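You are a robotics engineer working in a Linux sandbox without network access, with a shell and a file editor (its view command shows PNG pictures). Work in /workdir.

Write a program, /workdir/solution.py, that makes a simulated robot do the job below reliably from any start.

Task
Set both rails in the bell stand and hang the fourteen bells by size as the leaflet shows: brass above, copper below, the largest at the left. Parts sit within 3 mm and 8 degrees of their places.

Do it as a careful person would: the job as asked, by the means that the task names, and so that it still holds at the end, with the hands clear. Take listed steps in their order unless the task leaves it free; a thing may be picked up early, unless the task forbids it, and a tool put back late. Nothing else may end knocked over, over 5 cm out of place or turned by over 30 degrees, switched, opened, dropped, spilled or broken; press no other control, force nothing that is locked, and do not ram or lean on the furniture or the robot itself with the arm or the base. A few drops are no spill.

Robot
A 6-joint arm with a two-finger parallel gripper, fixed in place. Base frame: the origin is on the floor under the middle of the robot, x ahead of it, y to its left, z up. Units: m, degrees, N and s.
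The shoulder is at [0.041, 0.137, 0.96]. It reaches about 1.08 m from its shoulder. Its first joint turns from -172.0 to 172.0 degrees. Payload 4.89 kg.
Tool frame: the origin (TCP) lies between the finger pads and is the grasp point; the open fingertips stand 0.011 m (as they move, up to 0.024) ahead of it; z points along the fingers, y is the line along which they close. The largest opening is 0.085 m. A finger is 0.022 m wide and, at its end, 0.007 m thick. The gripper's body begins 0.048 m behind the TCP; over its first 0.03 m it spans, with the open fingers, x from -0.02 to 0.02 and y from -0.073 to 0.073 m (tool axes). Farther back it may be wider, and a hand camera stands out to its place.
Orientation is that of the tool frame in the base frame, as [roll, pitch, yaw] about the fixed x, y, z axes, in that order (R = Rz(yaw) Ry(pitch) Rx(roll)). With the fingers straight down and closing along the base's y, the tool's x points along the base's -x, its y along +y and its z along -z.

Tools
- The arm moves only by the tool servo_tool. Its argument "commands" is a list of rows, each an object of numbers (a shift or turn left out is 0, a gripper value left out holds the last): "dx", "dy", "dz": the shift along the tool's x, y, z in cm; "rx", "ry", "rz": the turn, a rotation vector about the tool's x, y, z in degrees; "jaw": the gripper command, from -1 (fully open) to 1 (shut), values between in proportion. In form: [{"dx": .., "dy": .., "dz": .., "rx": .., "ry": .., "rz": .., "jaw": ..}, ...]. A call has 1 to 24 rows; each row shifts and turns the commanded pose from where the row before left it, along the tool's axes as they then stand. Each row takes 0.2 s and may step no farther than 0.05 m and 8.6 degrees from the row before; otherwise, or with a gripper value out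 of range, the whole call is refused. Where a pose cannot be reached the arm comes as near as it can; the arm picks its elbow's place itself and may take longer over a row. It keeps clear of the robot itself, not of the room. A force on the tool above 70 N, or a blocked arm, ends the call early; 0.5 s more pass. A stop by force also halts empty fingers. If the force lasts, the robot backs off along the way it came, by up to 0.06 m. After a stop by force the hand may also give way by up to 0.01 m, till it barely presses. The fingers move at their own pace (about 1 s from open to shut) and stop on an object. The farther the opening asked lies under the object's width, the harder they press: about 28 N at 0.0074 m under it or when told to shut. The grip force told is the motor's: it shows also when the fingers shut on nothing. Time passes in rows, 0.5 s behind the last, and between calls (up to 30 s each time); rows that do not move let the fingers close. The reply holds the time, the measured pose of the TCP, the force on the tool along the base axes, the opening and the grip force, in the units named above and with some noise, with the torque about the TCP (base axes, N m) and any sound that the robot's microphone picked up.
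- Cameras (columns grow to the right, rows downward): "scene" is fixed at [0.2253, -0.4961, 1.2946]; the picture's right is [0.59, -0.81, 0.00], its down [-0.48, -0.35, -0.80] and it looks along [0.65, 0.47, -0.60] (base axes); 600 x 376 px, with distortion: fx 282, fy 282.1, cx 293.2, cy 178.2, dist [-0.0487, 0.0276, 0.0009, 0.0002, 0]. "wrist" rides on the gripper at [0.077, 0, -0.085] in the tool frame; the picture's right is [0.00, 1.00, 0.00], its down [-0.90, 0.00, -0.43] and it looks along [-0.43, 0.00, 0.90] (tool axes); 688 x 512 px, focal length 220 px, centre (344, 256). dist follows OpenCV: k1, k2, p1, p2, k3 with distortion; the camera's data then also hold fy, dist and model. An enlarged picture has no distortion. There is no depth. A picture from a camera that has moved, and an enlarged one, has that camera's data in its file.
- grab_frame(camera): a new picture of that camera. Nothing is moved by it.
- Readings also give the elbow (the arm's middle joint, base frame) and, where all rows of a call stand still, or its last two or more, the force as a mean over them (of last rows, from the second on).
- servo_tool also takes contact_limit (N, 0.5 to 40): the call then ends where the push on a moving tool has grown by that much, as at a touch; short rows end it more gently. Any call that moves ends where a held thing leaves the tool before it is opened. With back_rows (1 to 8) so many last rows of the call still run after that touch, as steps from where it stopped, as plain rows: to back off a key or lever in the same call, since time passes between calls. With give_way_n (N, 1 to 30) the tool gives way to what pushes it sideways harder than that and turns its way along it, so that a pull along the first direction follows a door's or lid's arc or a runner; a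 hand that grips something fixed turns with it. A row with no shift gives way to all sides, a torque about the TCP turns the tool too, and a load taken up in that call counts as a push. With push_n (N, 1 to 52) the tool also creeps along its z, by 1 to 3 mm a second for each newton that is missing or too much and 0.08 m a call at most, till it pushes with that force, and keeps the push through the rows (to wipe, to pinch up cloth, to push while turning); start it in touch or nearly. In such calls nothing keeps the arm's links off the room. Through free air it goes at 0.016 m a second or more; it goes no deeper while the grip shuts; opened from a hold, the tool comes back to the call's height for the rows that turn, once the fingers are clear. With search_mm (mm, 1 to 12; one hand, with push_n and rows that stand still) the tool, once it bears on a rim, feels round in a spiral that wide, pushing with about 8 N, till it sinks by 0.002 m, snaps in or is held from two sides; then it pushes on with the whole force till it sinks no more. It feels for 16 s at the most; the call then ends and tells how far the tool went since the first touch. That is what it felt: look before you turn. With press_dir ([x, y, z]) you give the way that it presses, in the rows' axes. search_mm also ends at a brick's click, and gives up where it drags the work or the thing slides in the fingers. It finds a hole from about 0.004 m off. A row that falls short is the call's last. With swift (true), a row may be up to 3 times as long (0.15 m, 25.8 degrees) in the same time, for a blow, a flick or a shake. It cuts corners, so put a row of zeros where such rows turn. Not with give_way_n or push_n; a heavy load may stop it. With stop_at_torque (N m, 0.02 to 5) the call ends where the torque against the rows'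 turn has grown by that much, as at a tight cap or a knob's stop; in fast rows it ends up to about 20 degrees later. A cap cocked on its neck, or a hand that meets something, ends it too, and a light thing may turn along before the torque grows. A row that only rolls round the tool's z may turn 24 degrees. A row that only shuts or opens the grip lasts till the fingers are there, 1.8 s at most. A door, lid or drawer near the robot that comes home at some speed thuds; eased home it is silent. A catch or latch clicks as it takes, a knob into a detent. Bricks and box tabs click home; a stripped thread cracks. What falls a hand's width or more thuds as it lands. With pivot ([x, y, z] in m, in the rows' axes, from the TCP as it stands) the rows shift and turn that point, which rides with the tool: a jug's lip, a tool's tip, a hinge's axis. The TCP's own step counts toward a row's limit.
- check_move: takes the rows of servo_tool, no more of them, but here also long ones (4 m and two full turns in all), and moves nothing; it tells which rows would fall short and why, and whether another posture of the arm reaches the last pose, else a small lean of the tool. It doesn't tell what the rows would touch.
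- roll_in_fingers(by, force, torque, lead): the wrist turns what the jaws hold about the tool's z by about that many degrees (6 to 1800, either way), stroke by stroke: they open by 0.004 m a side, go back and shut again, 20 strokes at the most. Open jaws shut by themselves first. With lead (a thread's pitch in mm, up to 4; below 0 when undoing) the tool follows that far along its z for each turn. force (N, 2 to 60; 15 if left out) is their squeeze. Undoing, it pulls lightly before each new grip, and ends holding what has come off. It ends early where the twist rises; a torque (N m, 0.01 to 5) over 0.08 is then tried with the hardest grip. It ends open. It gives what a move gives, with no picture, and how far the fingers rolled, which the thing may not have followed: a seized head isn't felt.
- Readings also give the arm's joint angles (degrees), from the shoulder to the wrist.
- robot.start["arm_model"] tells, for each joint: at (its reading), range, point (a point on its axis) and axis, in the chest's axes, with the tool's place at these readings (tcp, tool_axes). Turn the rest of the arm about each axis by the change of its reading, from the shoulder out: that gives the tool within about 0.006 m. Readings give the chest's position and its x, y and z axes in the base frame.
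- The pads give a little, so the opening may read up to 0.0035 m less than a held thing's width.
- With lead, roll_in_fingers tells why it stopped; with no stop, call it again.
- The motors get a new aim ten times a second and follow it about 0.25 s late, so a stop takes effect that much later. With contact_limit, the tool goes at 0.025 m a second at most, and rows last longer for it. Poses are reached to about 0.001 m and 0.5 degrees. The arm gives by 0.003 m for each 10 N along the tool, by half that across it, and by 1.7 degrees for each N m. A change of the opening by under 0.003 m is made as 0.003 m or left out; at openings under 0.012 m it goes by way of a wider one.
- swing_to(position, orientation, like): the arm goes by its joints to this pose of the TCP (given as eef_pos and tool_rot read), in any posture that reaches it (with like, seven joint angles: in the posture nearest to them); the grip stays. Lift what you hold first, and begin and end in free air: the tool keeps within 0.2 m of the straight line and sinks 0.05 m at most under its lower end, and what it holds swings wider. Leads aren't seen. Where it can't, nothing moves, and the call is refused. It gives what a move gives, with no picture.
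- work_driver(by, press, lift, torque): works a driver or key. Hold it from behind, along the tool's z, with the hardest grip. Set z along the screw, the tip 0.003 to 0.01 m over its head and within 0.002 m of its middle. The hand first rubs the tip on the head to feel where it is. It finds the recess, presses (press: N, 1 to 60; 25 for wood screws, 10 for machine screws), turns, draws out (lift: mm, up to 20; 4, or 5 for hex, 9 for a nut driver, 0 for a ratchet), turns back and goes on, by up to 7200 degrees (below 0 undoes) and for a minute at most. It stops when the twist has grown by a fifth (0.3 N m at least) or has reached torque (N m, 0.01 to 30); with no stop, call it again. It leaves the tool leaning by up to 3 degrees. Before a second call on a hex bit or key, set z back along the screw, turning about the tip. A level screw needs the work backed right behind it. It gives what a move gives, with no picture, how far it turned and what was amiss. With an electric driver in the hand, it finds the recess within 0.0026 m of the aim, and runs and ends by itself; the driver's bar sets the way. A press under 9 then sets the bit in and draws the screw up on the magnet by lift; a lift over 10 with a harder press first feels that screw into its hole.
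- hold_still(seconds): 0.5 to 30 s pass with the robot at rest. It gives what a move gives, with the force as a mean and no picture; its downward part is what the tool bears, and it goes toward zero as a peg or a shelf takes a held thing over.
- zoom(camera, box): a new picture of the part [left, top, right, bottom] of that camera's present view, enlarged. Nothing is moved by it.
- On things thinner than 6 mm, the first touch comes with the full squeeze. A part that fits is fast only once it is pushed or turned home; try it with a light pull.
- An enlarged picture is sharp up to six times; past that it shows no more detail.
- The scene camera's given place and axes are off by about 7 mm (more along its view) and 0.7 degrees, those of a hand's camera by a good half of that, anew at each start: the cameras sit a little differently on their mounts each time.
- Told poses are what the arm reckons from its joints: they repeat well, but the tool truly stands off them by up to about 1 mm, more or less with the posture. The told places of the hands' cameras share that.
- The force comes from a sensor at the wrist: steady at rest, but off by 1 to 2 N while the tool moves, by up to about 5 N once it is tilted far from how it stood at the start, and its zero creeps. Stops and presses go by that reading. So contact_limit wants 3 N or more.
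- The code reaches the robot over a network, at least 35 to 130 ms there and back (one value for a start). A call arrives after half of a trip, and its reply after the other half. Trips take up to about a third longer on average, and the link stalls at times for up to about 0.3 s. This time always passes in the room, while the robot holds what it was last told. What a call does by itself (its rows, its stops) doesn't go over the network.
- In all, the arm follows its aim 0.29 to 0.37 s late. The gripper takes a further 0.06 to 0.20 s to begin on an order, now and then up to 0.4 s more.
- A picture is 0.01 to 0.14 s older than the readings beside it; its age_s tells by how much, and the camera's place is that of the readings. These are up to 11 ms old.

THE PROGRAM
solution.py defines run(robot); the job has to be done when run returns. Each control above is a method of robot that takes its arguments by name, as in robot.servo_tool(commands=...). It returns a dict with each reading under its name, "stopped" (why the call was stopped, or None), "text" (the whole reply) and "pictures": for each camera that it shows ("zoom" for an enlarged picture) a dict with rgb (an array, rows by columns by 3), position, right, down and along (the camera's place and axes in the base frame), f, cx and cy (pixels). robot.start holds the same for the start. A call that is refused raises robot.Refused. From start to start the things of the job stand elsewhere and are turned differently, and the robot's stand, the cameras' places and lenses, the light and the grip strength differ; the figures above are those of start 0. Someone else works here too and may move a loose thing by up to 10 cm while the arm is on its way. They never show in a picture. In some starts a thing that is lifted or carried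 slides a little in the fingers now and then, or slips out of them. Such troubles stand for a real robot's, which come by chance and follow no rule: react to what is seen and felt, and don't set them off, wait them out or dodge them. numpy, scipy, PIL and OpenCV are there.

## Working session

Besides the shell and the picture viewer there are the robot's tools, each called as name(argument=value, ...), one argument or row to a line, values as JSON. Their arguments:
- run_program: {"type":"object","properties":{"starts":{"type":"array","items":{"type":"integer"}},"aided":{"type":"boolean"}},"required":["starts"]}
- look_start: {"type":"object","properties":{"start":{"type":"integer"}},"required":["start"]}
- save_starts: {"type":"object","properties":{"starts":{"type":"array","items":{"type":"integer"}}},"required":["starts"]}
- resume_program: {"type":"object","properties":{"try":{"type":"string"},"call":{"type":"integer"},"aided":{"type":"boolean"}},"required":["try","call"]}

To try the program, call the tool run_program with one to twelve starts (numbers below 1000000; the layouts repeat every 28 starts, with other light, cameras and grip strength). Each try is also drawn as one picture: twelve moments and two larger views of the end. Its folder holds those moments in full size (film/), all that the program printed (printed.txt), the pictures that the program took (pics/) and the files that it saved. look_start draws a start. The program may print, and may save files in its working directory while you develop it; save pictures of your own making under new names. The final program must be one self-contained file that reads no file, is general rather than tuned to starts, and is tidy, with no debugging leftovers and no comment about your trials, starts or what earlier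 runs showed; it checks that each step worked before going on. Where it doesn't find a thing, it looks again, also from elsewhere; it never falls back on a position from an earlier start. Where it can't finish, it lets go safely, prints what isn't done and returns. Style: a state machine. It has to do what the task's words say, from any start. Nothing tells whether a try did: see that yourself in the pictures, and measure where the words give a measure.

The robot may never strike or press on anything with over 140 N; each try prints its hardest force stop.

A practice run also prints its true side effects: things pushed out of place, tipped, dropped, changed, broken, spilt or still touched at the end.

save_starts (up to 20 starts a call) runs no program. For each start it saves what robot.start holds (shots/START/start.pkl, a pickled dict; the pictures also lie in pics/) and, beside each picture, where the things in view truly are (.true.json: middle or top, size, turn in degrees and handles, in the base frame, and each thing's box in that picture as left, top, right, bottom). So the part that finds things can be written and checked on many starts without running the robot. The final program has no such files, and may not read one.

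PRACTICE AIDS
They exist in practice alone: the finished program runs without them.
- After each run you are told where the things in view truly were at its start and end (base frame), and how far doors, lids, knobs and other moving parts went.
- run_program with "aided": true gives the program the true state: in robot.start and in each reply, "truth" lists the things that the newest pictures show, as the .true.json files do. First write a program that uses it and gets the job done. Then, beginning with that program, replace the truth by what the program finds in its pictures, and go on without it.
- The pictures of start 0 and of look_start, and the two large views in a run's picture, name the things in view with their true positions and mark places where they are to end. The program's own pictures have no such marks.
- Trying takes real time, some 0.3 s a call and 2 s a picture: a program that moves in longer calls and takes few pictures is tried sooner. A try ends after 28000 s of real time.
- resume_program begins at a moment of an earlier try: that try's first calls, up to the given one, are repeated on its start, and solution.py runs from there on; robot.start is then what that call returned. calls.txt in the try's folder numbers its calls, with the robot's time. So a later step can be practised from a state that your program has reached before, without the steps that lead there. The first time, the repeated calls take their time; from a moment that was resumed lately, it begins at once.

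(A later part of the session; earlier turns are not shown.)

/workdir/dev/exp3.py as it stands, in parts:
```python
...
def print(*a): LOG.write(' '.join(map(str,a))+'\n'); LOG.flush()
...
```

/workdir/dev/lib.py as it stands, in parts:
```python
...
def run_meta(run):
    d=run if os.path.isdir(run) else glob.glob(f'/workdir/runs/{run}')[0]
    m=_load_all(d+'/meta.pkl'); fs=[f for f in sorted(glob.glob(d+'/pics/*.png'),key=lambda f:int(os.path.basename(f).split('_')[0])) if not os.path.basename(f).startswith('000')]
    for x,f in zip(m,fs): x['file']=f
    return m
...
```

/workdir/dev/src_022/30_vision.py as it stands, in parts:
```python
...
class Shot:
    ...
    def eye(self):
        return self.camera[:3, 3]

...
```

```bash
cd /workdir && python dev/story.py 022_start3 540 630 | cut -c1-200 | head -50; cat dev/story.py; cat dev/rec.py
```

```text
022_start3 | rail@543 c S ok | c2@556 ?556 (-204,-218,13) aside P c MOVED22,-6,-1 H ok | c3@613 HUNG
# story.py RUN: the states of a run in short, with places given from the stand
import re,glob,sys,numpy as np
for d in sorted(glob.glob('/workdir/runs/%s'%sys.argv[1]) or glob.glob('/workdir/runs/%s*'%sys.argv[1])):
    t=open(d+'/log.txt').read(); S=re.search(r'found the stand \((.*?) \|',t); S=np.array(S[1].split(),float) if S else np.zeros(3); out=[]; who=''; call=0
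    lo,hi=map(int,sys.argv[2:4]) if len(sys.argv)>3 else (0,9999)
    rel=lambda s:','.join(map(str,((np.array(s.split(),float)-S)*1000).round().astype(int)))
    for l in t.splitlines():
        m=re.match(r'([A-Z_]+) (.*) call (\d+)',l)
        if m: call=int(m[3])
        if not lo<=call<=hi: continue
        if m:
            w=m[2].replace('rass bell ','').replace('opper bell ','').replace('a rail','rail')
            if w!=who: out.append('| %s@%s'%(w,m[3])); who=w
            out.append(dict(PICK='P',CARRY='c',SEAT='S',HANG='H',RELEASE='',CHECK='',SET_DOWN='down',SEARCH='?'+m[3]).get(m[1],m[1]))
        elif 'searched' in l: q=re.search(r'\((.*?) \| (.*?)\)',l); out.append('(%s%s)'%(rel(q[1]),'u' if max(abs(float(v)) for v in q[2].split()[:2])<9 else '') if q else 'NONE')
        elif 'DROP' in l: out.append('DROP')
        elif 'checked' in l: out.append('ok' if 'True' in l else 'BAD')
        elif 'STUCK' in l: out.append('stuck')
        elif 'FOLLOWED' in l: out.append('MOVED'+rel(re.search(r'\((.*?) \|',l)[1]))
        elif 'left the tool' in l: out.append('LEFT')
        elif 'no route' in l: out.append('nr')
    print(d.split('/')[-1],re.sub(' +',' ',' '.join(out)).replace('P c H ok','HUNG').replace('P c S ok','SEATED').replace('P c down','aside'))


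import warnings; warnings.simplefilter("ignore",UserWarning)
# ---- development recorder
import pickle as _pk, time as _t, traceback as _tb, sys as _sys
np.set_printoptions(suppress=True,linewidth=200,precision=4,legacy='1.25')
_LOG=open('log.txt','w'); _MF=open('meta.pkl','wb'); _T0=_t.time()
def log(*a): _LOG.write(' '.join(map(str,a))+'\n'); _LOG.flush()
def _d(a,b):
    d=difference(a,b); return '[%.1f %.1f %.1f | %.1f %.1f %.1f]'%(*(d[:3]*1000),*np.degrees(d[3:]))
def _p(P): return '(%.4f %.4f %.4f | %.0f %.0f %.0f)'%(*P[:3,3],*Rotation.from_matrix(P[:3,:3]).as_euler('xyz',degrees=True))
_ALL=[STAND,LEAFLET,RAIL_TRAY,*BELL_TRAYS,*RAILS,*BELLS]
class _Rec:
    def __init__(s,r): s.r=r; s.start=r.start; s.Refused=r.Refused; s.last=r.start; s.tag=''; s.n=0; s.truth=r.start.get('truth'); s.job=None
    def __getattr__(s,name):
        def f(**kw):
            out=getattr(s.r,name)(**kw); s.n+=1
            if out.get('truth'): s.truth=out['truth']
            if 'eef_pos' in out:
                s.last=out
                if out['stopped'] or out.get('heard'): log('   [call',s.n,'t',out['time'],str(out['stopped'])[:48],out.get('heard',''),out['eef_pos'],out['force'],out['gripper_width'],']')
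            for p in out['pictures'].values():
                j=s.job; _pk.dump(dict(pic={k:v for k,v in p.items() if k!='rgb'},tag=s.tag,call=s.n,truth=out.get('truth'),he=difference(j.arm.mount_error,np.eye(4)),err=j.arm.linkage.error(j.arm.reckoned),poses={_ALL.index(k):v for k,v in j.poses.items()},in_hand=j.in_hand,part=j.part and _ALL.index(j.part),last={k:s.last[k] for k in('eef_pos','tool_rot','gripper_width','grip_force','time','joint angles','elbow')}),_MF); _MF.flush()
            return out
        return f
def _true(part,pose):
    if not _R.truth: return ''
    if isinstance(part,Bell): c=apply(pose,[0,0,(0.0106-part.drop)/2]); T=[t for t in _R.truth if t['name'].startswith(part.metal) and abs(t['size'][0]-part.size-0.0005)<0.002]
    elif isinstance(part,Rail): c=apply(pose,[-0.0175,0,0]); T=[t for t in _R.truth if t['name']=='hook rail']
    else: return ''
    if not T: return ''
    t=min(T,key=lambda t:np.linalg.norm(t['centre']-c))
    return 'ERR %s yaw %.0f tilt %.0f/%d'%(((c-t['centre'])*1000).round(1),wrapped(bearing(pose[:3,1])-t['yaw'],180),angle_between(pose[:3,2],EZ),t['tilt'])
_seen=set()
def _once(k): return k not in _seen and not _seen.add(k)
def _wrap(cls,name,after):
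    old=getattr(cls,name)
    def new(self,*a,**k):
        r=old(self,*a,**k); after(self,r,*a,**k); return r
    setattr(cls,name,new)
for _s in State:
    if _s is not State.DONE:
        def _mk(old,s):
            def new(self):
                _R.tag=s.name
                if s is not State.CHOOSE: log(s.name,self.part and self.part.name,'call',_R.n,'t',_R.last['time'],'real',round(_t.time()-_T0),'cpu',round(_t.process_time()))
                return old(self)
            return new
        setattr(Job,_s.name.lower(),_mk(getattr(Job,_s.name.lower()),_s))
_align,_polish,_best_fit=align,polish,best_fit
def align(part,pose,*a,**k):
    f=_align(part,pose,*a,**k); who=_sys._getframe(1).f_code.co_name
    if who in('confirm','in_hand','measure_rail','find_stand','refresh','track_stand'): log('   ',who,_R.n,part.name,'sup %.2f'%f.support,_d(f.pose,pose),_true(part,f.pose))
    return f
def polish(part,pose,*a,**k):
    f=_polish(part,pose,*a,**k); who=_sys._getframe(1).f_code.co_name
    if who!='find_rails' or f.support>0.38: log('    polish',who,_R.n,part.name,'sup %.2f'%f.support,_p(f.pose),_true(part,f.pose))
    return f
_wrap(Workplace,'survey',lambda s,r:[log('    found',p.name,_p(P),_true(p,P)) for p,P in s.poses.items()])
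_wrap(Workplace,'find_stand',lambda s,r:log('    calib',_d(s.arm.mount_error,np.eye(4)),np.degrees(s.arm.linkage.offsets).round(2)))
_wrap(Workplace,'search',lambda s,r,p:log('    searched',p.name,r and _p(s.poses[p])))
_wrap(Workplace,'measure_bell',lambda s,r,b,sh:log('    checked',b.name,r is not None and (HOOKS[b].holds(r,s.poses),_d(facing(r,HOOKS[b].pose(s.poses)),HOOKS[b].pose(s.poses)))))
_wrap(Workplace,'measure_rail',lambda s,r,b,sh:log('    checked',b.name,r is not None and (_R.job.place.holds(r,s.poses),_d(r,_R.job.place.pose(s.poses)))))
_wrap(Workplace,'track_stand',lambda s,r,*a:r or log('    FOLLOWED',_p(s.poses[STAND])))
_fot=find_on_table
def find_on_table(part,*a):
    f=_fot(part,*a); log('    on_table',part.name,'%.2f'%f.support,_p(f.pose)); return f
_wrap(Job,'pick',lambda s,r:s.grasp and log('    grasp cost %.1f final %s w %.1f/%.1f'%(s.grasp.cost,s.grasp.final,s.width*1000,s.grasp.width*1000),_p(s.grasp.pose@frame(fingertip(s.grasp.width)*EZ,FINGERS_DOWN)),r.name))
_wrap(Room,'route',lambda s,r,a,b,h:r is None and _once(_R.n) and log('    no route',_p(a),_p(b),s.gap(a,h),s.gap(b,h)))
_wrap(Job,'recover',lambda s,r,st:log('    STUCK',st.name,_sys.exc_info()[1]))
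def run(robot):
    global _R
    _R=_Rec(robot); _R.job=Job(_R)
    try: _R.job.run()
    except Exception: log(_tb.format_exc()); print('EXC',_tb.format_exc()[-600:])
    log('END',[p.name for p in _R.job.places if p not in _R.job.filled],'calls',_R.n,'real',round(_t.time()-_T0),'cpu',round(_t.process_time()))
```

```bash
cd /workdir && awk '/call 914 /,0' runs/022_start4/log.txt | grep -v "polish\|refresh" | cut -c1-190 | head -70
```

```text
PICK copper bell 4 call 914 t 2084.9 real 7616 cpu 1720
    confirm 918 copper bell 4 sup 0.66 [-0.3 0.1 0.0 | 0.2 0.1 -1.9] ERR [ 0.6  1.8 -0.9] yaw -2 tilt 1/0
    grasp cost 0.7 final True w 20.8/21.2 (-0.0026 0.0000 -0.0060 | 0 -22 180) CARRY
CARRY copper bell 4 call 921 t 2103.6 real 7629 cpu 1720
   [call 922 t 2105.1 stopped in row 5: the held thing left the tool;   [0.7444, -0.4007, 0.8804] [0.4, -0.3, 0.1] 0.0 ]
SEARCH copper bell 4 call 924 t 2108.8 real 7633 cpu 1720
    on_table a bell tray 0.59 (0.8362 -0.3588 0.7399 | 0 0 1)
    searched copper bell 4 (0.7935 -0.4055 0.7500 | 179 79 -173)
PICK copper bell 4 call 936 t 2129.5 real 7670 cpu 1729
    confirm 939 copper bell 4 sup 0.75 [-0.9 -0.4 0.1 | 0.0 0.1 0.6] ERR [-1.   0.8  0.1] yaw 1 tilt 101/100
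    grasp cost 3.0 final False w 34.6/34.5 (0.0080 -0.0000 -0.0418 | -180 90 0) CARRY
CARRY copper bell 4 call 942 t 2146.9 real 7684 cpu 1730
SET_DOWN copper bell 4 call 942 t 2146.9 real 7684 cpu 1730
    in_hand 943 copper bell 4 sup 0.72 [0.1 0.2 0.4 | 0.1 -1.1 0.7] ERR [-0.7  0.7 -0.6] yaw 0 tilt 100/100
    in_hand 945 copper bell 4 sup 0.74 [-0.1 -0.4 0.3 | -0.2 1.0 0.2] ERR [ 0.3  0.2 -0.4] yaw 0 tilt 24/25
   [call 948 t 2161.4 stopped in row 1: the force on the tool changed   [0.7234, -0.0761, 0.792] [0.3, -3.4, 4.7] 0.0346 ]
SEARCH copper bell 4 call 956 t 2174.5 real 7717 cpu 1734
    on_table the rail tray 0.64 (0.7333 -0.0171 0.7395 | 0 0 1)
    searched copper bell 4 (0.6900 -0.1335 0.7511 | -177 79 64)
PICK copper bell 4 call 968 t 2197.1 real 7751 cpu 1743
    confirm 971 copper bell 4 sup 0.72 [-0.5 -0.8 0.0 | 0.1 -0.1 0.1] ERR [-0.7  0.5  1.1] yaw 1 tilt 101/100
    grasp cost 3.2 final False w 34.6/34.5 (0.0044 0.0000 -0.0501 | 0 -60 0) CARRY
CARRY copper bell 4 call 974 t 2214.6 real 7764 cpu 1744
SET_DOWN copper bell 4 call 974 t 2214.6 real 7764 cpu 1744
    in_hand 975 copper bell 4 sup 0.77 [0.1 0.3 -1.7 | 0.7 -1.5 0.3] ERR [ 0.1  1.3 -1. ] yaw 0 tilt 102/100
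    in_hand 977 copper bell 4 sup 0.74 [0.1 -0.1 0.2 | 0.2 -0.5 0.5] ERR [0.3 1.4 0.1] yaw 1 tilt 0/2
PICK copper bell 4 call 987 t 2235.8 real 7788 cpu 1747
    confirm 990 copper bell 4 sup 0.70 [-0.2 0.1 -0.1 | -0.2 -0.3 -1.9] ERR [-0.6  1.3 -0.4] yaw -2 tilt 0/0
    grasp cost 0.7 final True w 20.8/21.2 (0.0026 0.0000 -0.0060 | 0 -22 0) CARRY
CARRY copper bell 4 call 993 t 2250.1 real 7799 cpu 1748
    track_stand 995 the stand sup 0.64 [-0.1 -0.5 -0.3 | -0.0 0.0 0.1] 
HANG copper bell 4 call 995 t 2251.6 real 7801 cpu 1748
    in_hand 996 copper bell 4 sup 0.70 [0.0 0.1 -0.3 | -0.1 0.1 0.6] ERR [-0.2  1.2 -1. ] yaw -2 tilt 0/0
    in_hand 998 copper bell 4 sup 0.74 [0.1 -0.0 0.3 | 0.0 0.6 1.1] ERR [ 0.2  1.8 -1. ] yaw 0 tilt 0/0
RELEASE copper bell 4 call 999 t 2258.1 real 7809 cpu 1748
CHECK copper bell 4 call 1001 t 2261.6 real 7812 cpu 1748
    checked copper bell 4 (True, '[-0.6 -0.2 1.1 | 0.1 0.1 0.5]')
PICK copper bell 5 call 1005 t 2266.4 real 7816 cpu 1748
    confirm 1008 copper bell 5 sup 0.66 [0.0 -0.1 -0.0 | -0.0 0.1 -1.6] ERR [ 0.5  1.7 -0.5] yaw -0 tilt 1/0
    grasp cost 0.0 final True w 20.8/21.2 (-0.0037 0.0000 -0.0088 | 0 -22 180) CARRY
CARRY copper bell 5 call 1011 t 2279.9 real 7827 cpu 1748
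    track_stand 1014 the stand sup 0.65 [-0.2 0.3 0.1 | -0.0 0.0 -0.0] 
HANG copper bell 5 call 1014 t 2289.5 real 7837 cpu 1748
    in_hand 1015 copper bell 5 sup 0.71 [0.1 -0.3 0.1 | 0.5 -0.4 0.3] ERR [ 0.4  1.4 -0.2] yaw 0 tilt 0/1
    in_hand 1017 copper bell 5 sup 0.77 [-0.1 -0.0 0.1 | 0.1 0.0 0.3] ERR [-0.4  1.3 -0.2] yaw 0 tilt 0/1
RELEASE copper bell 5 call 1018 t 2296.0 real 7844 cpu 1748
CHECK copper bell 5 call 1020 t 2299.5 real 7846 cpu 1748
    checked copper bell 5 (True, '[-0.8 -0.2 1.2 | -0.6 -0.7 -0.2]')
PICK copper bell 6 call 1024 t 2304.1 real 7851 cpu 1748
    confirm 1027 copper bell 6 sup 0.67 [0.1 -0.1 0.0 | 0.1 -0.5 1.3] ERR [-0.2  1.4 -0.4] yaw 1 tilt 1/0
    grasp cost 0.0 final True w 20.8/21.2 (0.0037 0.0000 -0.0088 | 0 -22 0) CARRY
CARRY copper bell 6 call 1030 t 2317.1 real 7861 cpu 1749
    track_stand 1033 the stand sup 0.71 [0.0 0.2 -0.0 | 0.0 0.0 0.0] 
HANG copper bell 6 call 1033 t 2324.3 real 7868 cpu 1749
    in_hand 1034 copper bell 6 sup 0.67 [-0.3 0.3 0.1 | 0.1 0.4 -0.5] ERR [-0.2  1.   0.1] yaw 1 tilt 0/0
    in_hand 1036 copper bell 6 sup 0.73 [-0.4 0.1 0.2 | -0.0 -0.3 0.6] ERR [ 0.1  1.9 -0.1] yaw 0 tilt 0/0
RELEASE copper bell 6 call 1037 t 2330.8 real 7875 cpu 1749
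CHECK copper bell 6 call 1039 t 2334.3 real 7878 cpu 1749
    checked copper bell 6 (True, '[-0.1 0.1 1.0 | 0.2 1.1 -0.9]')
SEARCH brass bell 3 call 1043 t 2338.9 real 7883 cpu 1749
    searched brass bell 3 (0.8199 0.0086 0.7575 | 102 -36 78)
PICK brass bell 3 call 1061 t 2375.0 real 7948 cpu 1771
    confirm 1064 brass bell 3 sup 0.68 [0.4 -0.3 -0.2 | 0.0 -0.3 -0.2] ERR [-0.4  1.9  0.6] yaw -1 tilt 100/100
    grasp cost 2.8 final False w 41.6/40.4 (-0.0039 -0.0067 -0.0496 | -0 -75 -120) CARRY
CARRY brass bell 3 call 1067 t 2393.8 real 7962 cpu 1772
SET_DOWN brass bell 3 call 1067 t 2393.8 real 7962 cpu 1772
    in_hand 1068 brass bell 3 sup 0.67 [-0.0 0.0 0.1 | -1.0 -0.9 0.6] ERR [-0.   1.   0.3] yaw -1 tilt 99/100
    in_hand 1070 brass bell 3 sup 0.66 [0.2 -0.2 0.6 | 0.6 -0.6 -0.2] ERR [-0.5  2.   0.5] yaw -1 tilt 11/13
SEARCH brass bell 7 call 1080 t 2413.5 real 7990 cpu 1778
    searched brass bell 7 (0.9914 -0.1804 0.7642 | 159 73 164)
```

```bash
cd /workdir && awk '/call 543 /,/call 613 /' runs/022_start3/log.txt | grep -v "polish\|refresh" | cut -c1-190 | head -50
```

```text
CARRY a rail call 543 t 1309.1 real 6236 cpu 1424
    track_stand 545 the stand sup 0.63 [-0.3 1.0 -0.1 | 0.0 0.0 -0.1] 
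SEAT a rail call 545 t 1311.7 real 6238 cpu 1424
    in_hand 546 a rail sup 0.68 [0.5 -0.2 -0.6 | 0.2 -0.0 0.2] ERR [0.3 1.1 1.6] yaw -0 tilt 0/1
   [call 548 t 1317.7 stopped in row 17: the force on the tool changed  [0.7481, -0.0243, 0.8417] [-0.6, -0.4, -0.2] 0.059 ]
RELEASE a rail call 548 t 1317.7 real 6245 cpu 1424
CHECK a rail call 550 t 1321.0 real 6247 cpu 1424
    measure_rail 556 the stand sup 0.67 [0.0 -0.5 0.6 | -0.0 0.1 0.1] 
    checked a rail (True, '[-0.2 0.9 0.2 | 0.0 -0.9 0.0]')
SEARCH copper bell 2 call 556 t 1327.7 real 6253 cpu 1425
    on_table a bell tray 0.67 (0.6830 -0.4145 0.7420 | 0 -0 0)
    searched copper bell 2 (0.5869 -0.2698 0.7549 | -164 81 19)
PICK copper bell 2 call 568 t 1348.5 real 6287 cpu 1432
    confirm 571 copper bell 2 sup 0.65 [-1.3 -0.2 -0.1 | 0.0 -0.5 -0.4] ERR [-0.8  0.   2. ] yaw 0 tilt 99/100
    grasp cost 2.7 final False w 46.4/42.6 (0.0069 0.0000 -0.0534 | 0 -60 0) CARRY
CARRY copper bell 2 call 574 t 1369.2 real 6305 cpu 1433
SET_DOWN copper bell 2 call 574 t 1369.2 real 6305 cpu 1433
    in_hand 575 copper bell 2 sup 0.52 [0.5 0.3 0.6 | -0.3 -2.5 0.2] ERR [-2.3  0.2  4.1] yaw -2 tilt 102/101
    in_hand 575 copper bell 2 sup 0.87 [0.6 -0.3 3.3 | -6.5 5.2 -1.5] ERR [-3.4  0.7  1. ] yaw 0 tilt 94/101
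    in_hand 575 copper bell 2 sup 0.43 [0.7 4.1 3.2 | 7.6 -4.8 -4.5] ERR [-1.8  0.   1.9] yaw -6 tilt 96/101
    in_hand 575 copper bell 2 sup 0.76 [0.2 -1.4 1.3 | 2.6 -1.0 3.1] ERR [-1.   0.9  2.8] yaw 1 tilt 100/101
    in_hand 575 copper bell 2 sup 0.87 [0.6 -1.6 1.9 | 1.2 -2.2 2.9] ERR [-3.4  0.8  1.1] yaw 0 tilt 93/101
    in_hand 575 copper bell 2 sup 0.51 [0.8 -2.6 -1.7 | 5.0 -1.9 5.5] ERR [-2.   0.4  3.2] yaw -2 tilt 101/101
    in_hand 578 copper bell 2 sup 0.72 [-0.1 -0.2 -1.8 | 3.3 1.6 0.1] ERR [-1.5  1.1  4. ] yaw 2 tilt 4/9
   [call 580 t 1380.7 stopped in row 10: the force on the tool changed  [0.6014, -0.0496, 0.7858] [-1.0, 2.0, 2.9] 0.0432 ]
PICK copper bell 2 call 588 t 1391.5 real 6339 cpu 1438
    confirm 591 copper bell 2 sup 0.69 [-0.1 0.4 -0.1 | 0.5 -0.1 0.5] ERR [0.  0.2 0.8] yaw -0 tilt 18/18
    grasp cost 0.7 final True w 20.9/21.2 (0.0026 0.0000 -0.0060 | 0 -22 0) CARRY
CARRY copper bell 2 call 594 t 1407.7 real 6351 cpu 1438
    track_stand 596 the stand sup 0.20 [1.2 -1.2 -0.0 | -0.0 0.0 0.2] 
    on_table the stand 0.56 (0.8137 -0.0572 0.7413 | 0 -0 -4)
    FOLLOWED (0.8137 -0.0572 0.7413 | 0 -0 -4)
HANG copper bell 2 call 603 t 1418.5 real 6371 cpu 1439
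    in_hand 604 copper bell 2 sup 0.71 [-0.3 -0.0 0.7 | 0.1 2.2 -0.2] ERR [-0.8  1.   1.8] yaw 0 tilt 2/2
    in_hand 606 copper bell 2 sup 0.75 [-0.2 0.0 0.0 | 0.1 0.0 -0.1] ERR [-0.8  0.6  2. ] yaw 0 tilt 0/0
RELEASE copper bell 2 call 607 t 1424.9 real 6378 cpu 1439
CHECK copper bell 2 call 609 t 1428.2 real 6380 cpu 1439
    checked copper bell 2 (True, '[-0.6 0.0 0.7 | -0.0 0.7 -0.3]')
PICK copper bell 3 call 613 t 1432.8 real 6384 cpu 1440
```

```bash
cd /workdir && awk '/call 1080 /,0' runs/022_start4/log.txt | grep -v "polish\|refresh" | cut -c1-190 | head -70; sed -n 556,597p runs/022_start3/calls.txt | cut -c1-160
```

```text
SEARCH brass bell 7 call 1080 t 2413.5 real 7990 cpu 1778
    searched brass bell 7 (0.9914 -0.1804 0.7642 | 159 73 164)
PICK brass bell 7 call 1098 t 2467.6 real 8085 cpu 1813
    grasp cost 2.8 final False w 41.6/40.4 (-0.0039 -0.0067 -0.0496 | -0 -75 -120) CLEAR
CLEAR brass bell 7 call 1098 t 2467.6 real 8092 cpu 1816
PICK copper bell 6 call 1098 t 2467.6 real 8092 cpu 1816
    confirm 1101 copper bell 6 sup 0.69 [0.0 -0.2 0.1 | -0.3 -0.4 0.1] ERR [-0.2  1.7 -0.4] yaw 0 tilt 1/1
    grasp cost 0.0 final True w 20.8/21.2 (0.0037 0.0000 -0.0088 | 0 -22 0) CARRY
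CARRY copper bell 6 call 1104 t 2487.5 real 8107 cpu 1817
SET_DOWN copper bell 6 call 1104 t 2487.5 real 8107 cpu 1817
    in_hand 1105 copper bell 6 sup 0.69 [-0.2 -0.5 0.2 | -1.3 -0.4 -0.7] ERR [-0.2  1.7  0.4] yaw 0 tilt 1/2
    in_hand 1107 copper bell 6 sup 0.74 [0.0 -0.0 -0.3 | 0.5 -0.4 -0.3] ERR [-1.4  1.   0.2] yaw -0 tilt 1/0
   [call 1109 t 2496.9 stopped in row 12: the force on the tool changed  [0.764, 0.3658, 0.7958] [-0.1, 1.1, -0.7] 0.0208 ]
PICK brass bell 7 call 1117 t 2507.2 real 8135 cpu 1821
    grasp cost 0.0 final True w 20.8/21.2 (0.0037 0.0000 -0.0088 | 0 -22 0) CLEAR
CLEAR brass bell 7 call 1117 t 2507.2 real 8139 cpu 1824
PICK copper bell 5 call 1117 t 2507.2 real 8139 cpu 1824
    confirm 1120 copper bell 5 sup 0.68 [-0.1 -0.1 0.1 | 0.0 -0.5 -0.2] ERR [-0.4  1.7  0. ] yaw -0 tilt 1/1
    grasp cost 0.0 final True w 20.8/21.2 (0.0037 0.0000 -0.0088 | 0 -22 0) CARRY
CARRY copper bell 5 call 1123 t 2529.4 real 8156 cpu 1825
SET_DOWN copper bell 5 call 1123 t 2529.4 real 8156 cpu 1825
    in_hand 1124 copper bell 5 sup 0.68 [-0.2 -0.4 -0.3 | -0.4 -0.7 -0.2] ERR [-0.6  2.1  0. ] yaw 0 tilt 2/1
    in_hand 1126 copper bell 5 sup 0.61 [-0.0 0.0 -0.5 | 1.6 -0.1 -0.3] ERR [ 0.2  2.2 -0.6] yaw 6 tilt 2/1
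   [call 1128 t 2538.8 stopped in row 12: the force on the tool changed  [0.7334, -0.3605, 0.7998] [-0.1, 1.3, -1.6] 0.0205 ]
PICK brass bell 7 call 1136 t 2549.3 real 8178 cpu 1828
    grasp cost 0.0 final True w 20.8/21.2 (0.0037 0.0000 -0.0088 | 0 -22 0) CLEAR
CLEAR brass bell 7 call 1136 t 2549.3 real 8181 cpu 1831
PICK copper bell 4 call 1136 t 2549.3 real 8181 cpu 1831
    confirm 1139 copper bell 4 sup 0.67 [-0.1 -0.9 0.2 | -0.2 0.2 -0.3] ERR [-0.8  1.3  0.5] yaw 0 tilt 1/1
    grasp cost 0.7 final True w 20.8/21.2 (0.0026 0.0000 -0.0060 | 0 -22 0) CARRY
CARRY copper bell 4 call 1142 t 2569.4 real 8196 cpu 1832
SET_DOWN copper bell 4 call 1142 t 2569.4 real 8196 cpu 1832
    in_hand 1143 copper bell 4 sup 0.69 [-0.2 -0.1 0.4 | -0.6 -0.6 -0.1] ERR [-1.5  1.2  0.4] yaw 0 tilt 1/1
    in_hand 1145 copper bell 4 sup 0.75 [-0.2 -0.1 -0.2 | 0.2 -0.2 -0.1] ERR [-0.7  1.8 -0. ] yaw -0 tilt 0/1
   [call 1147 t 2578.5 stopped in row 12: the force on the tool changed  [0.732, -0.4111, 0.8059] [0.4, 0.8, -0.2] 0.0208 ]
PICK brass bell 7 call 1155 t 2589.1 real 8219 cpu 1836
    grasp cost 0.7 final True w 20.8/21.2 (0.0026 0.0000 -0.0060 | 0 -22 0) CLEAR
CLEAR brass bell 7 call 1155 t 2589.1 real 8225 cpu 1839
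PICK a rail call 1155 t 2589.1 real 8225 cpu 1839
    confirm 1158 a rail sup 0.66 [0.7 -0.0 -0.2 | -0.0 -0.4 0.1] ERR [ 0.8  2.2 -0.8] yaw 0 tilt 1/0
    grasp cost 3.0 final True w 58.9/58.6 (-0.0226 0.0280 -0.0142 | 0 -20 0) CARRY
CARRY a rail call 1161 t 2608.8 real 8240 cpu 1839
SET_DOWN a rail call 1161 t 2608.8 real 8240 cpu 1839
    in_hand 1162 a rail sup 0.63 [0.2 -0.1 0.0 | -0.0 -0.4 -0.2] ERR [ 0.5  1.7 -0.8] yaw -0 tilt 2/0
    in_hand 1164 a rail sup 0.66 [0.1 0.0 -0.0 | -0.0 0.1 0.1] ERR [ 1.1  1.9 -0.7] yaw -0 tilt 0/2
   [call 1166 t 2617.5 stopped in row 14: the force on the tool changed  [0.6789, 0.0067, 0.7726] [-0.5, 1.3, -2.0] 0.0589 ]
PICK brass bell 7 call 1168 t 2621.0 real 8251 cpu 1839
    STUCK PICK there is no way to grasp brass bell 7
SEARCH a rail call 1168 t 2621.0 real 8256 cpu 1842
    on_table the rail tray 0.56 (0.7335 -0.0172 0.7391 | 0 0 1)
    searched a rail (0.7073 -0.0183 0.7688 | -0 0 3)
PICK a rail call 1174 t 2631.2 real 8285 cpu 1856
    confirm 1177 a rail sup 0.66 [0.6 -0.1 -0.3 | 0.1 -0.4 0.0] ERR [ 1.4  1.6 -0.6] yaw 1 tilt 0/0
    grasp cost 3.0 final True w 59.2/58.6 (-0.0226 0.0280 -0.0142 | 0 -20 0) CARRY
CARRY a rail call 1180 t 2657.9 real 8302 cpu 1856
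    track_stand 1182 the stand sup 0.65 [-0.0 -0.2 0.2 | -0.0 0.0 -0.1] 
SEAT a rail call 1182 t 2661.9 real 8306 cpu 1856
    in_hand 1183 a rail sup 0.62 [-0.2 -0.1 0.6 | 0.0 -1.6 -0.2] ERR [ 1.2  1.6 -0.5] yaw -0 tilt 2/0
   [call 1185 t 2668.0 stopped in row 17: the force on the tool changed  [0.9022, 0.0085, 0.8399] [0.0, 0.8, -0.2] 0.0589 ]
RELEASE a rail call 1185 t 2668.0 real 8314 cpu 1856
CHECK a rail call 1187 t 2671.5 real 8316 cpu 1856
    measure_rail 1193 the stand sup 0.64 [-0.2 -0.1 0.1 | -0.0 -0.0 0.1] 
    checked a rail (True, '[-0.2 -0.1 0.5 | 0.2 -1.2 0.0]')
PICK copper bell 5 call 1193 t 2678.2 real 8323 cpu 1857
    confirm 1196 copper bell 5 sup 0.63 [0.5 -0.3 0.1 | -0.3 -0.5 -0.3] ERR [ 0.5  1.7 -0.9] yaw 0 tilt 0/0
    grasp cost 0.0 final True w 20.8/21.2 (0.0037 0.0000 -0.0088 | 0 -22 0) CARRY
CARRY copper bell 5 call 1199 t 2690.6 real 8333 cpu 1857
    track_stand 1201 the stand sup 0.65 [-0.2 0.1 0.1 | -0.0 0.0 0.1] 
HANG copper bell 5 call 1201 t 2695.4 real 8339 cpu 1857
    in_hand 1202 copper bell 5 sup 0.66 [-0.2 0.2 0.2 | -0.3 -1.9 -0.2] ERR [ 0.7  1.8 -0.8] yaw -1 tilt 2/3
556 1327.8 s zoom
557 1331.6 s servo_tool
558 1331.8 s zoom
559 1334.1 s servo_tool
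560 1334.3 s zoom
561 1336.8 s servo_tool
562 1336.9 s zoom
563 1343.5 s servo_tool
564 1343.6 s zoom
565 1346.0 s servo_tool
566 1346.1 s zoom
567 1348.5 s servo_tool
568 1348.6 s zoom
569 1353.7 s servo_tool
570 1357.8 s servo_tool
571 1357.9 s zoom
572 1360.7 s servo_tool
573 1366.8 s servo_tool
574 1369.2 s servo_tool
575 1369.3 s zoom
576 1375.1 s servo_tool
577 1376.6 s servo_tool
578 1376.8 s zoom
579 1378.0 s servo_tool
580 1380.7 s servo_tool
581 1382.2 s servo_tool
582 1384.2 s servo_tool
583 1386.5 s servo_tool
584 1386.6 s zoom
585 1389.0 s servo_tool
586 1389.1 s zoom
587 1391.5 s servo_tool
588 1391.6 s zoom
589 1397.9 s servo_tool
590 1400.4 s servo_tool
591 1400.6 s zoom
592 1403.3 s servo_tool
593 1405.2 s servo_tool
594 1407.7 s servo_tool
595 1410.1 s servo_tool
596 1410.2 s grab_frame
597 1411.5 s servo_tool
```

```bash
cd /workdir && awk '/call 1201 /,0' runs/022_start4/log.txt | grep -v "polish\|refresh\|in_hand" | cut -c1-170 | tail -50; ls runs/022_start3/pics | head -3; cat dev/show.py
```

```text
   [call 1316 t 2977.6 stopped in row 6: the force on the tool changed   [0.899, -0.0749, 0.8492] [-1.0, 1.3, -3.1] 0.0208 ]
    grasp cost 1.1 final True w 20.8/21.2 (-0.0082 0.0000 -0.0026 | 0 -55 180) CHOOSE
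SEARCH copper bell 5 call 1318 t 2980.9 real 8912 cpu 2129
    on_table the rail tray 0.55 (0.7329 -0.0175 0.7398 | 0 0 1)
    searched copper bell 5 (0.9077 -0.0740 0.8254 | -3 0 -176)
PICK copper bell 5 call 1336 t 3030.3 real 9035 cpu 2217
    confirm 1339 copper bell 5 sup 0.68 [-0.1 -0.0 0.1 | -0.2 0.0 -0.3] ERR [-0.4  1.6 -0.6] yaw -0 tilt 3/3
    grasp cost 2.2 final False w 30.4/30.4 (-0.0021 0.0000 -0.0457 | 0 -15 180) CARRY
CARRY copper bell 5 call 1342 t 3047.2 real 9050 cpu 2218
SET_DOWN copper bell 5 call 1342 t 3047.2 real 9050 cpu 2218
   [call 1347 t 3055.2 stopped in row 7: the force on the tool changed   [0.7651, 0.366, 0.78] [0.4, 1.1, -0.7] 0.0304 ]
SEARCH copper bell 6 call 1355 t 3065.5 real 9084 cpu 2223
    on_table a bell tray 0.66 (0.8362 -0.3585 0.7400 | 0 0 1)
    on_table the rail tray 0.67 (0.7315 -0.0161 0.7397 | 0 0 1)
    on_table a bell tray 0.64 (0.8360 -0.3633 0.7400 | -0 0 1)
    on_table the rail tray 0.66 (0.7316 -0.0161 0.7397 | 0 0 1)
    on_table a bell tray 0.15 (0.9048 0.3179 0.7396 | 0 0 11)
    on_table a bell tray 0.18 (0.9148 0.3336 0.7398 | -0 -0 19)
    searched copper bell 6 False
    STUCK SEARCH copper bell 6 was not found
PICK brass bell 3 call 1470 t 3475.7 real 10287 cpu 3149
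    confirm 1473 brass bell 3 sup 0.72 [-1.0 0.5 0.2 | -0.0 0.0 -0.3] ERR [-0.1  0.7 -0.2] yaw -1 tilt 0/0
    grasp cost 0.0 final True w 20.8/21.2 (0.0037 0.0000 -0.0088 | 0 -22 0) CARRY
CARRY brass bell 3 call 1476 t 3519.1 real 10310 cpu 3149
    track_stand 1478 the stand sup 0.09 [-0.4 0.5 -0.1 | 0.0 0.0 0.0] 
    on_table the stand 0.56 (0.9395 0.1807 0.7393 | 0 0 -11)
    FOLLOWED (0.9395 0.1807 0.7393 | 0 0 -11)
Traceback (most recent call last):
  File "solution.py", line 2023, in run
    try: _R.job.run()
         ~~~~~~~~~~^^
  File "solution.py", line 1677, in run
    state = getattr(self, state.name.lower())()
  File "solution.py", line 1996, in new
    return old(self)
  File "solution.py", line 1822, in carry
    way = self.way_to_place()
  File "solution.py", line 1828, in way_to_place
  File "solution.py", line 1201, in way_to_place
  File "solution.py", line 1169, in way_in
    return [self.pose(poses) @ frame(step * MM) for step in steps]
            ~~~~~~~~~^^^^^^^
  File "solution.py", line 1160, in pose
    rail = poses[self.seat.occupant(poses)]
           ~~~~~^^^^^^^^^^^^^^^^^^^^^^^^^^^
KeyError: None

END ['the rail for the copper bells', 'brass bell 3', 'brass bell 7', 'copper bell 4', 'copper bell 5', 'copper bell 6'] calls 1484 real 10324 cpu 3151
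000_scene.json
000_scene.png
000_wrist.json
# usage: show.py run call [call...]  -> /tmp/v.png  (draws the held part / believed poses)
import sys
exec(open('/workdir/dev/lib.py').read())
m=run_meta(sys.argv[1]); calls=[int(a) for a in sys.argv[2:] if a.isdigit()]; ims=[]
for x in m:
    if x['call'] in calls:
        s=shot_of(x); it=[]
        if 'd' in sys.argv:
            it=list(poses_of(x).items())
        im=draw(s,it); cv2.putText(im,f"{x['call']} {x['tag']} w{x['last']['gripper_width']*1000:.1f}",(5,20),0,0.7,(0,255,255),2); ims.append(im)
mont(ims,'/tmp/v.png',min(3,len(ims)) if len(ims)!=4 else 2,False,1 if len(ims)<=2 else 0.75)
```

```bash
cd /workdir && awk '/call 1201 /,/call 1318 /' runs/022_start4/log.txt | grep -v "polish\|refresh\|in_hand\|on_table" | cut -c1-150 | head -60; python dev/show.py 022_start4 1206 1356 1380 1400 1420 1440 1455 1469 1478 2>&1 | tail -2; sed -n 1355,1478p runs/022_start4/calls.txt | grep -v servo | awk '{printf "%s ",$1}'
```

```text
HANG copper bell 5 call 1201 t 2695.4 real 8339 cpu 1857
RELEASE copper bell 5 call 1205 t 2701.8 real 8347 cpu 1857
CHECK copper bell 5 call 1207 t 2705.5 real 8349 cpu 1857
    checked copper bell 5 (True, '[-0.8 0.3 1.1 | 0.5 0.2 -1.3]')
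PICK copper bell 6 call 1211 t 2710.1 real 8353 cpu 1857
    confirm 1214 copper bell 6 sup 0.66 [-0.0 -0.0 0.0 | 0.1 -0.5 1.0] ERR [-1.   1.5 -0.4] yaw 0 tilt 0/0
    grasp cost 0.0 final True w 20.8/21.2 (0.0037 0.0000 -0.0088 | 0 -22 0) CARRY
CARRY copper bell 6 call 1217 t 2722.9 real 8364 cpu 1857
    track_stand 1220 the stand sup 0.73 [-0.3 0.2 -0.1 | 0.0 0.0 -0.0] 
HANG copper bell 6 call 1220 t 2730.1 real 8371 cpu 1857
RELEASE copper bell 6 call 1224 t 2736.6 real 8378 cpu 1858
CHECK copper bell 6 call 1226 t 2740.0 real 8381 cpu 1858
    checked copper bell 6 (False, '[-0.5 0.2 1.1 | -1.3 -0.5 -0.7]')
PICK copper bell 6 call 1230 t 2744.8 real 8386 cpu 1858
    confirm 1233 copper bell 6 sup 0.68 [0.3 -0.2 -0.0 | -0.4 -0.3 0.1] ERR [-0.2  1.6 -0.1] yaw 0 tilt 2/2
    grasp cost 0.0 final True w 34.6/21.2 (0.0037 0.0000 -0.0088 | 0 -22 0) CHOOSE
SEARCH brass bell 7 call 1236 t 2755.2 real 8393 cpu 1858
    searched brass bell 7 (0.9917 -0.1808 0.7640 | 162 74 167)
PICK brass bell 7 call 1254 t 2803.7 real 8463 cpu 1891
    grasp cost 0.0 final True w 34.6/21.2 (0.0037 0.0000 -0.0088 | 0 -22 0) CLEAR
CLEAR brass bell 7 call 1254 t 2803.7 real 8468 cpu 1894
PICK copper bell 5 call 1254 t 2803.7 real 8468 cpu 1894
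    confirm 1256 copper bell 5 sup 0.66 [0.2 -0.6 0.1 | 0.0 0.0 -0.2] ERR [-0.8  1.9  0.2] yaw -1 tilt 1/1
    grasp cost 0.0 final True w 34.6/21.2 (0.0037 0.0000 -0.0088 | 0 -22 0) CHOOSE
PICK brass bell 7 call 1259 t 2818.4 real 8477 cpu 1895
    grasp cost 0.0 final True w 34.6/21.2 (0.0037 0.0000 -0.0088 | 0 -22 0) CLEAR
CLEAR brass bell 7 call 1259 t 2818.4 real 8482 cpu 1898
PICK a rail call 1259 t 2818.4 real 8482 cpu 1898
    confirm 1262 a rail sup 0.64 [0.6 -0.3 -0.2 | -0.1 -0.5 -0.1] ERR [ 0.3  2.4 -0.8] yaw -0 tilt 2/0
    grasp cost 3.0 final True w 72.3/58.6 (-0.0226 0.0280 -0.0142 | 0 -20 0) CHOOSE
PICK brass bell 7 call 1265 t 2831.2 real 8490 cpu 1898
    STUCK PICK there is no way to grasp brass bell 7
SEARCH copper bell 5 call 1265 t 2831.2 real 8494 cpu 1901
    searched copper bell 5 (0.9095 -0.0740 0.8249 | -1 -1 -177)
PICK copper bell 5 call 1283 t 2884.1 real 8746 cpu 2033
    confirm 1287 copper bell 5 sup 0.63 [-0.5 0.1 0.1 | 0.1 -0.7 0.3] ERR [-1.   2.3 -0.2] yaw -0 tilt 1/1
   [call 1290 t 2906.6 stopped in row 6: the force on the tool changed   [0.9047, -0.0753, 0.8512] [0.5, 1.6, -2.6] 0.0208 ]
    grasp cost 1.5 final True w 20.8/21.2 (-0.0037 0.0000 -0.0088 | 0 22 0) CHOOSE
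SEARCH copper bell 5 call 1292 t 2910.1 real 8765 cpu 2033
    searched copper bell 5 (0.9084 -0.0739 0.8253 | -0 1 -178)
PICK copper bell 5 call 1310 t 2962.5 real 8897 cpu 2128
    confirm 1313 copper bell 5 sup 0.67 [0.5 0.0 0.1 | -0.1 0.0 -1.3] ERR [0.1 2.3 0.2] yaw -1 tilt 1/1
   [call 1316 t 2977.6 stopped in row 6: the force on the tool changed   [0.899, -0.0749, 0.8492] [-1.0, 1.3, -3.1] 0.0208 ]
    grasp cost 1.1 final True w 20.8/21.2 (-0.0082 0.0000 -0.0026 | 0 -55 180) CHOOSE
SEARCH copper bell 5 call 1318 t 2980.9 real 8912 cpu 2129
1355 1357 1359 1361 1363 1365 1367 1369 1371 1373 1375 1377 1379 1381 1383 1385 1387 1389 1391 1393 1395 1397 1399 1401 1403 1405 1407 1409 1411 1413 1415 1417 1419 1421 1423 1425 1427 1429 1431 1433 1435 1437 1439 1442 1444 1446 1448 1450 1452 1454 1456 1458 1460 1462 1464 1466 1468 1470 1473 1478 
```

```bash
cd /workdir && cat src/10_geometry.py && OMP_NUM_THREADS=1 python - <<'E'
exec(open('/workdir/dev/lib.py').read())
for r in ('022_start4','022_start7','022_start3'):
    m=run_meta(r); last=None; out=[]
    for x in m:
        if 0 in x['poses']:
            R=x['poses'][0][:3,:3]; e=abs(R@R.T-np.eye(3)).max()
            if e!=last: out.append('%d:%.0e'%(x['call'],e)); last=e
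    print(r,' '.join(out))
E
```

```text
import heapq
import itertools
from collections import Counter
from contextlib import suppress
from dataclasses import dataclass, replace
from enum import Enum, auto
from functools import cached_property, lru_cache

import cv2
import numpy as np
from scipy import ndimage
from scipy.optimize import linear_sum_assignment
from scipy.spatial.transform import Rotation

MM = 0.001
EX, EY, EZ = np.eye(3)


# ------------------------------------------------------------------ geometry

def unit(v):
    return v / (np.linalg.norm(v, axis=-1, keepdims=True) + 1e-12)


def turn(axis, degrees):
    return cv2.Rodrigues(np.radians(degrees) * np.asarray(axis, float))[0]


def frame(position=(0, 0, 0), axes=None):
    pose = np.eye(4)
    pose[:3, 3] = position
    if axes is not None:
        pose[:3, :3] = axes
    return pose


def inverse(pose):
    return frame(-pose[:3, :3].T @ pose[:3, 3], pose[:3, :3].T)


def apply(pose, points):
    return np.asarray(points, float) @ pose[:3, :3].T + pose[:3, 3]


def shifted(pose, by):
    """The pose moved along the base axes."""
    return frame(by) @ pose


def nudged(pose, step):
    """The pose moved by step[:3] and turned about its origin by step[3:] (base axes)."""
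    return frame(pose[:3, 3] + step[:3], cv2.Rodrigues(step[3:])[0] @ pose[:3, :3])


def swung(hinges, angles):
    """The motion that comes of turning a chain of hinges, each a point and an axis, by the angles (radians)."""
    motion = np.eye(4)
    for (point, axis), angle in zip(hinges, angles):
        motion = motion @ frame(point, turn(axis, np.degrees(angle))) @ frame(-point)
    return motion


def difference(pose, other):
    """The step that nudges other into pose."""
    spin = Rotation.from_matrix(pose[:3, :3] @ other[:3, :3].T).as_rotvec()
    return np.r_[pose[:3, 3] - other[:3, 3], spin]


def apart(pose, other):
    """Distance and angle (degrees) between two poses."""
    cosine = ((pose[:3, :3] * other[:3, :3]).sum() - 1) / 2
    return np.linalg.norm(pose[:3, 3] - other[:3, 3]), np.degrees(np.arccos(np.clip(cosine, -1, 1)))


def within(pose, other, mm, degrees):
    distance, angle = apart(pose, other)
    return distance <= mm * MM and angle <= degrees


def bearing(v):
    return np.degrees(np.arctan2(v[1], v[0]))


def angle_between(a, b):
    return np.degrees(np.arccos(np.clip(unit(a) @ unit(b), -1, 1)))


def wrapped(degrees, period=360.0):
    return (degrees + period / 2) % period - period / 2


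def leeway(shift_mm, turn_degrees):
    """How far a pose may be off: three shifts and three turns."""
    return np.r_[np.broadcast_to(shift_mm, 3) * MM, np.radians(np.broadcast_to(turn_degrees, 3))]


def grid(x, y, z, step):
    """Points at even steps between three pairs of limits, all given in mm."""
    ticks = [np.arange(low, high + 1e-6, by) for (low, high), by in zip((x, y, z), np.broadcast_to(step, 3))]
    return np.stack(np.meshgrid(*ticks, indexing="ij"), axis=-1).reshape(-1, 3) * MM


def around(half, step):
    """A grid that reaches so far to either side of the origin."""
    return grid(*[(-h, h) for h in np.broadcast_to(half, 3)], step)


def circle(count):
    angles = np.linspace(0, 2 * np.pi, count, endpoint=False)
    return np.c_[np.cos(angles), np.sin(angles)]


def box(x, y, z):
    """Lower and upper corner of a box that is given by three spans in mm."""
    return np.sort(np.array([x, y, z], float), axis=1).T * MM


def box_corners(boxes):
    sides = np.array(list(itertools.product((0, 1), repeat=3)))
    return boxes[:, sides, range(3)].reshape(-1, 3)


def box_edges(corners, axes=(0, 1, 2)):
    lines = []
    for axis in axes:
        for sides in itertools.product((0, 1), repeat=2):
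            lines.append([corners[np.insert(sides, axis, end), range(3)] for end in (0, 1)])
    return lines


class Boxes:
    """Boxes in space, from pairs of a pose and the boxes that are square to it."""

    def __init__(self, *groups):
        self.axes = np.array([pose[:3, :3] for pose, boxes in groups for _ in boxes], np.float32).T
        self.half = np.float32(np.concatenate([boxes[:, 1] - boxes[:, 0] for _, boxes in groups]).T[:, None] / 2)
        self.middle = np.float32(np.concatenate(
            [boxes.mean(1) + pose[:3, 3] @ pose[:3, :3] for pose, boxes in groups]).T[:, None])

    def local(self, points):
        """Coordinates by axis, point and box."""
        return np.float32(points) @ self.axes - self.middle

    def gap(self, points):
        """Distance of each point to the nearest box, below zero inside one."""
        out = abs(self.local(points)) - self.half
        return (np.sqrt((np.maximum(out, 0) ** 2).sum(0)) + np.minimum(out.max(0), 0)).min(1)

    def hide(self, eye, points, grow):
        """Which points the boxes, grown by so much, hide from the eye."""
        start = self.local(eye[None])
        rays = self.local(points) - start
        rays[rays == 0] = 1e-9
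        middle, spread = -start / rays, (self.half + grow) / abs(rays)
        enter, leave = (middle - spread).max(0), (middle + spread).min(0)
        return ((enter < leave) & (enter < 1) & (leave > 0)).any(1)


def along_lines(lines, spacing):
    """Evenly spread points on straight lines, and the lines' directions there."""
    lines = np.asarray(lines, float)
    spans = lines[:, 1] - lines[:, 0]
    lengths = np.linalg.norm(spans, axis=1) + 1e-12
    ends = np.cumsum(lengths)
    marks = np.arange(spacing / 2, ends[-1] - 1e-9, spacing)
    which = np.searchsorted(ends, marks)
    short = (ends[which] - marks) / lengths[which]
    return lines[which, 1] - spans[which] * short[:, None], unit(spans[which])


def joined(*outlines):
    return tuple(np.concatenate(part) for part in zip(*outlines))


def wire_outline(eye, core, directions, radius):
    """Both visible borders of a round wire."""
    across = radius * unit(np.cross(directions, core - eye))
    return np.r_[core + across, core - across], np.r_[directions, directions]
022_start4 5:6e-16 18:9e-16 47:2e-15 66:6e-15 91:2e-14 117:6e-14 135:2e-13 159:5e-13 282:2e-12 344:5e-12 363:1e-11 381:4e-11 406:1e-10 511:4e-10 530:1e-09 548:3e-09 567:1e-08 679:3e-08 698:9e-08 717:3e-07 736:8e-07 848:2e-06 904:7e-06 996:2e-05 1015:7e-05 1034:2e-04 1183:6e-04 1202:2e-03 1221:5e-03
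022_start7 5:2e-16 18:1e-15 47:4e-15 66:1e-14 90:3e-14 212:9e-14 342:3e-13 407:9e-13 434:3e-12 452:8e-12 470:2e-11 493:7e-11 598:2e-10 617:6e-10 635:2e-09 655:6e-09 896:2e-08 915:5e-08 933:2e-07 951:5e-07
022_start3 5:2e-17 18:9e-16 47:3e-15 66:8e-15 90:2e-14 211:7e-14 296:2e-13 321:6e-13 415:2e-12 433:6e-12 456:2e-11 546:5e-11 604:1e-10 622:3e-10 640:9e-10 690:3e-09 766:8e-09
```

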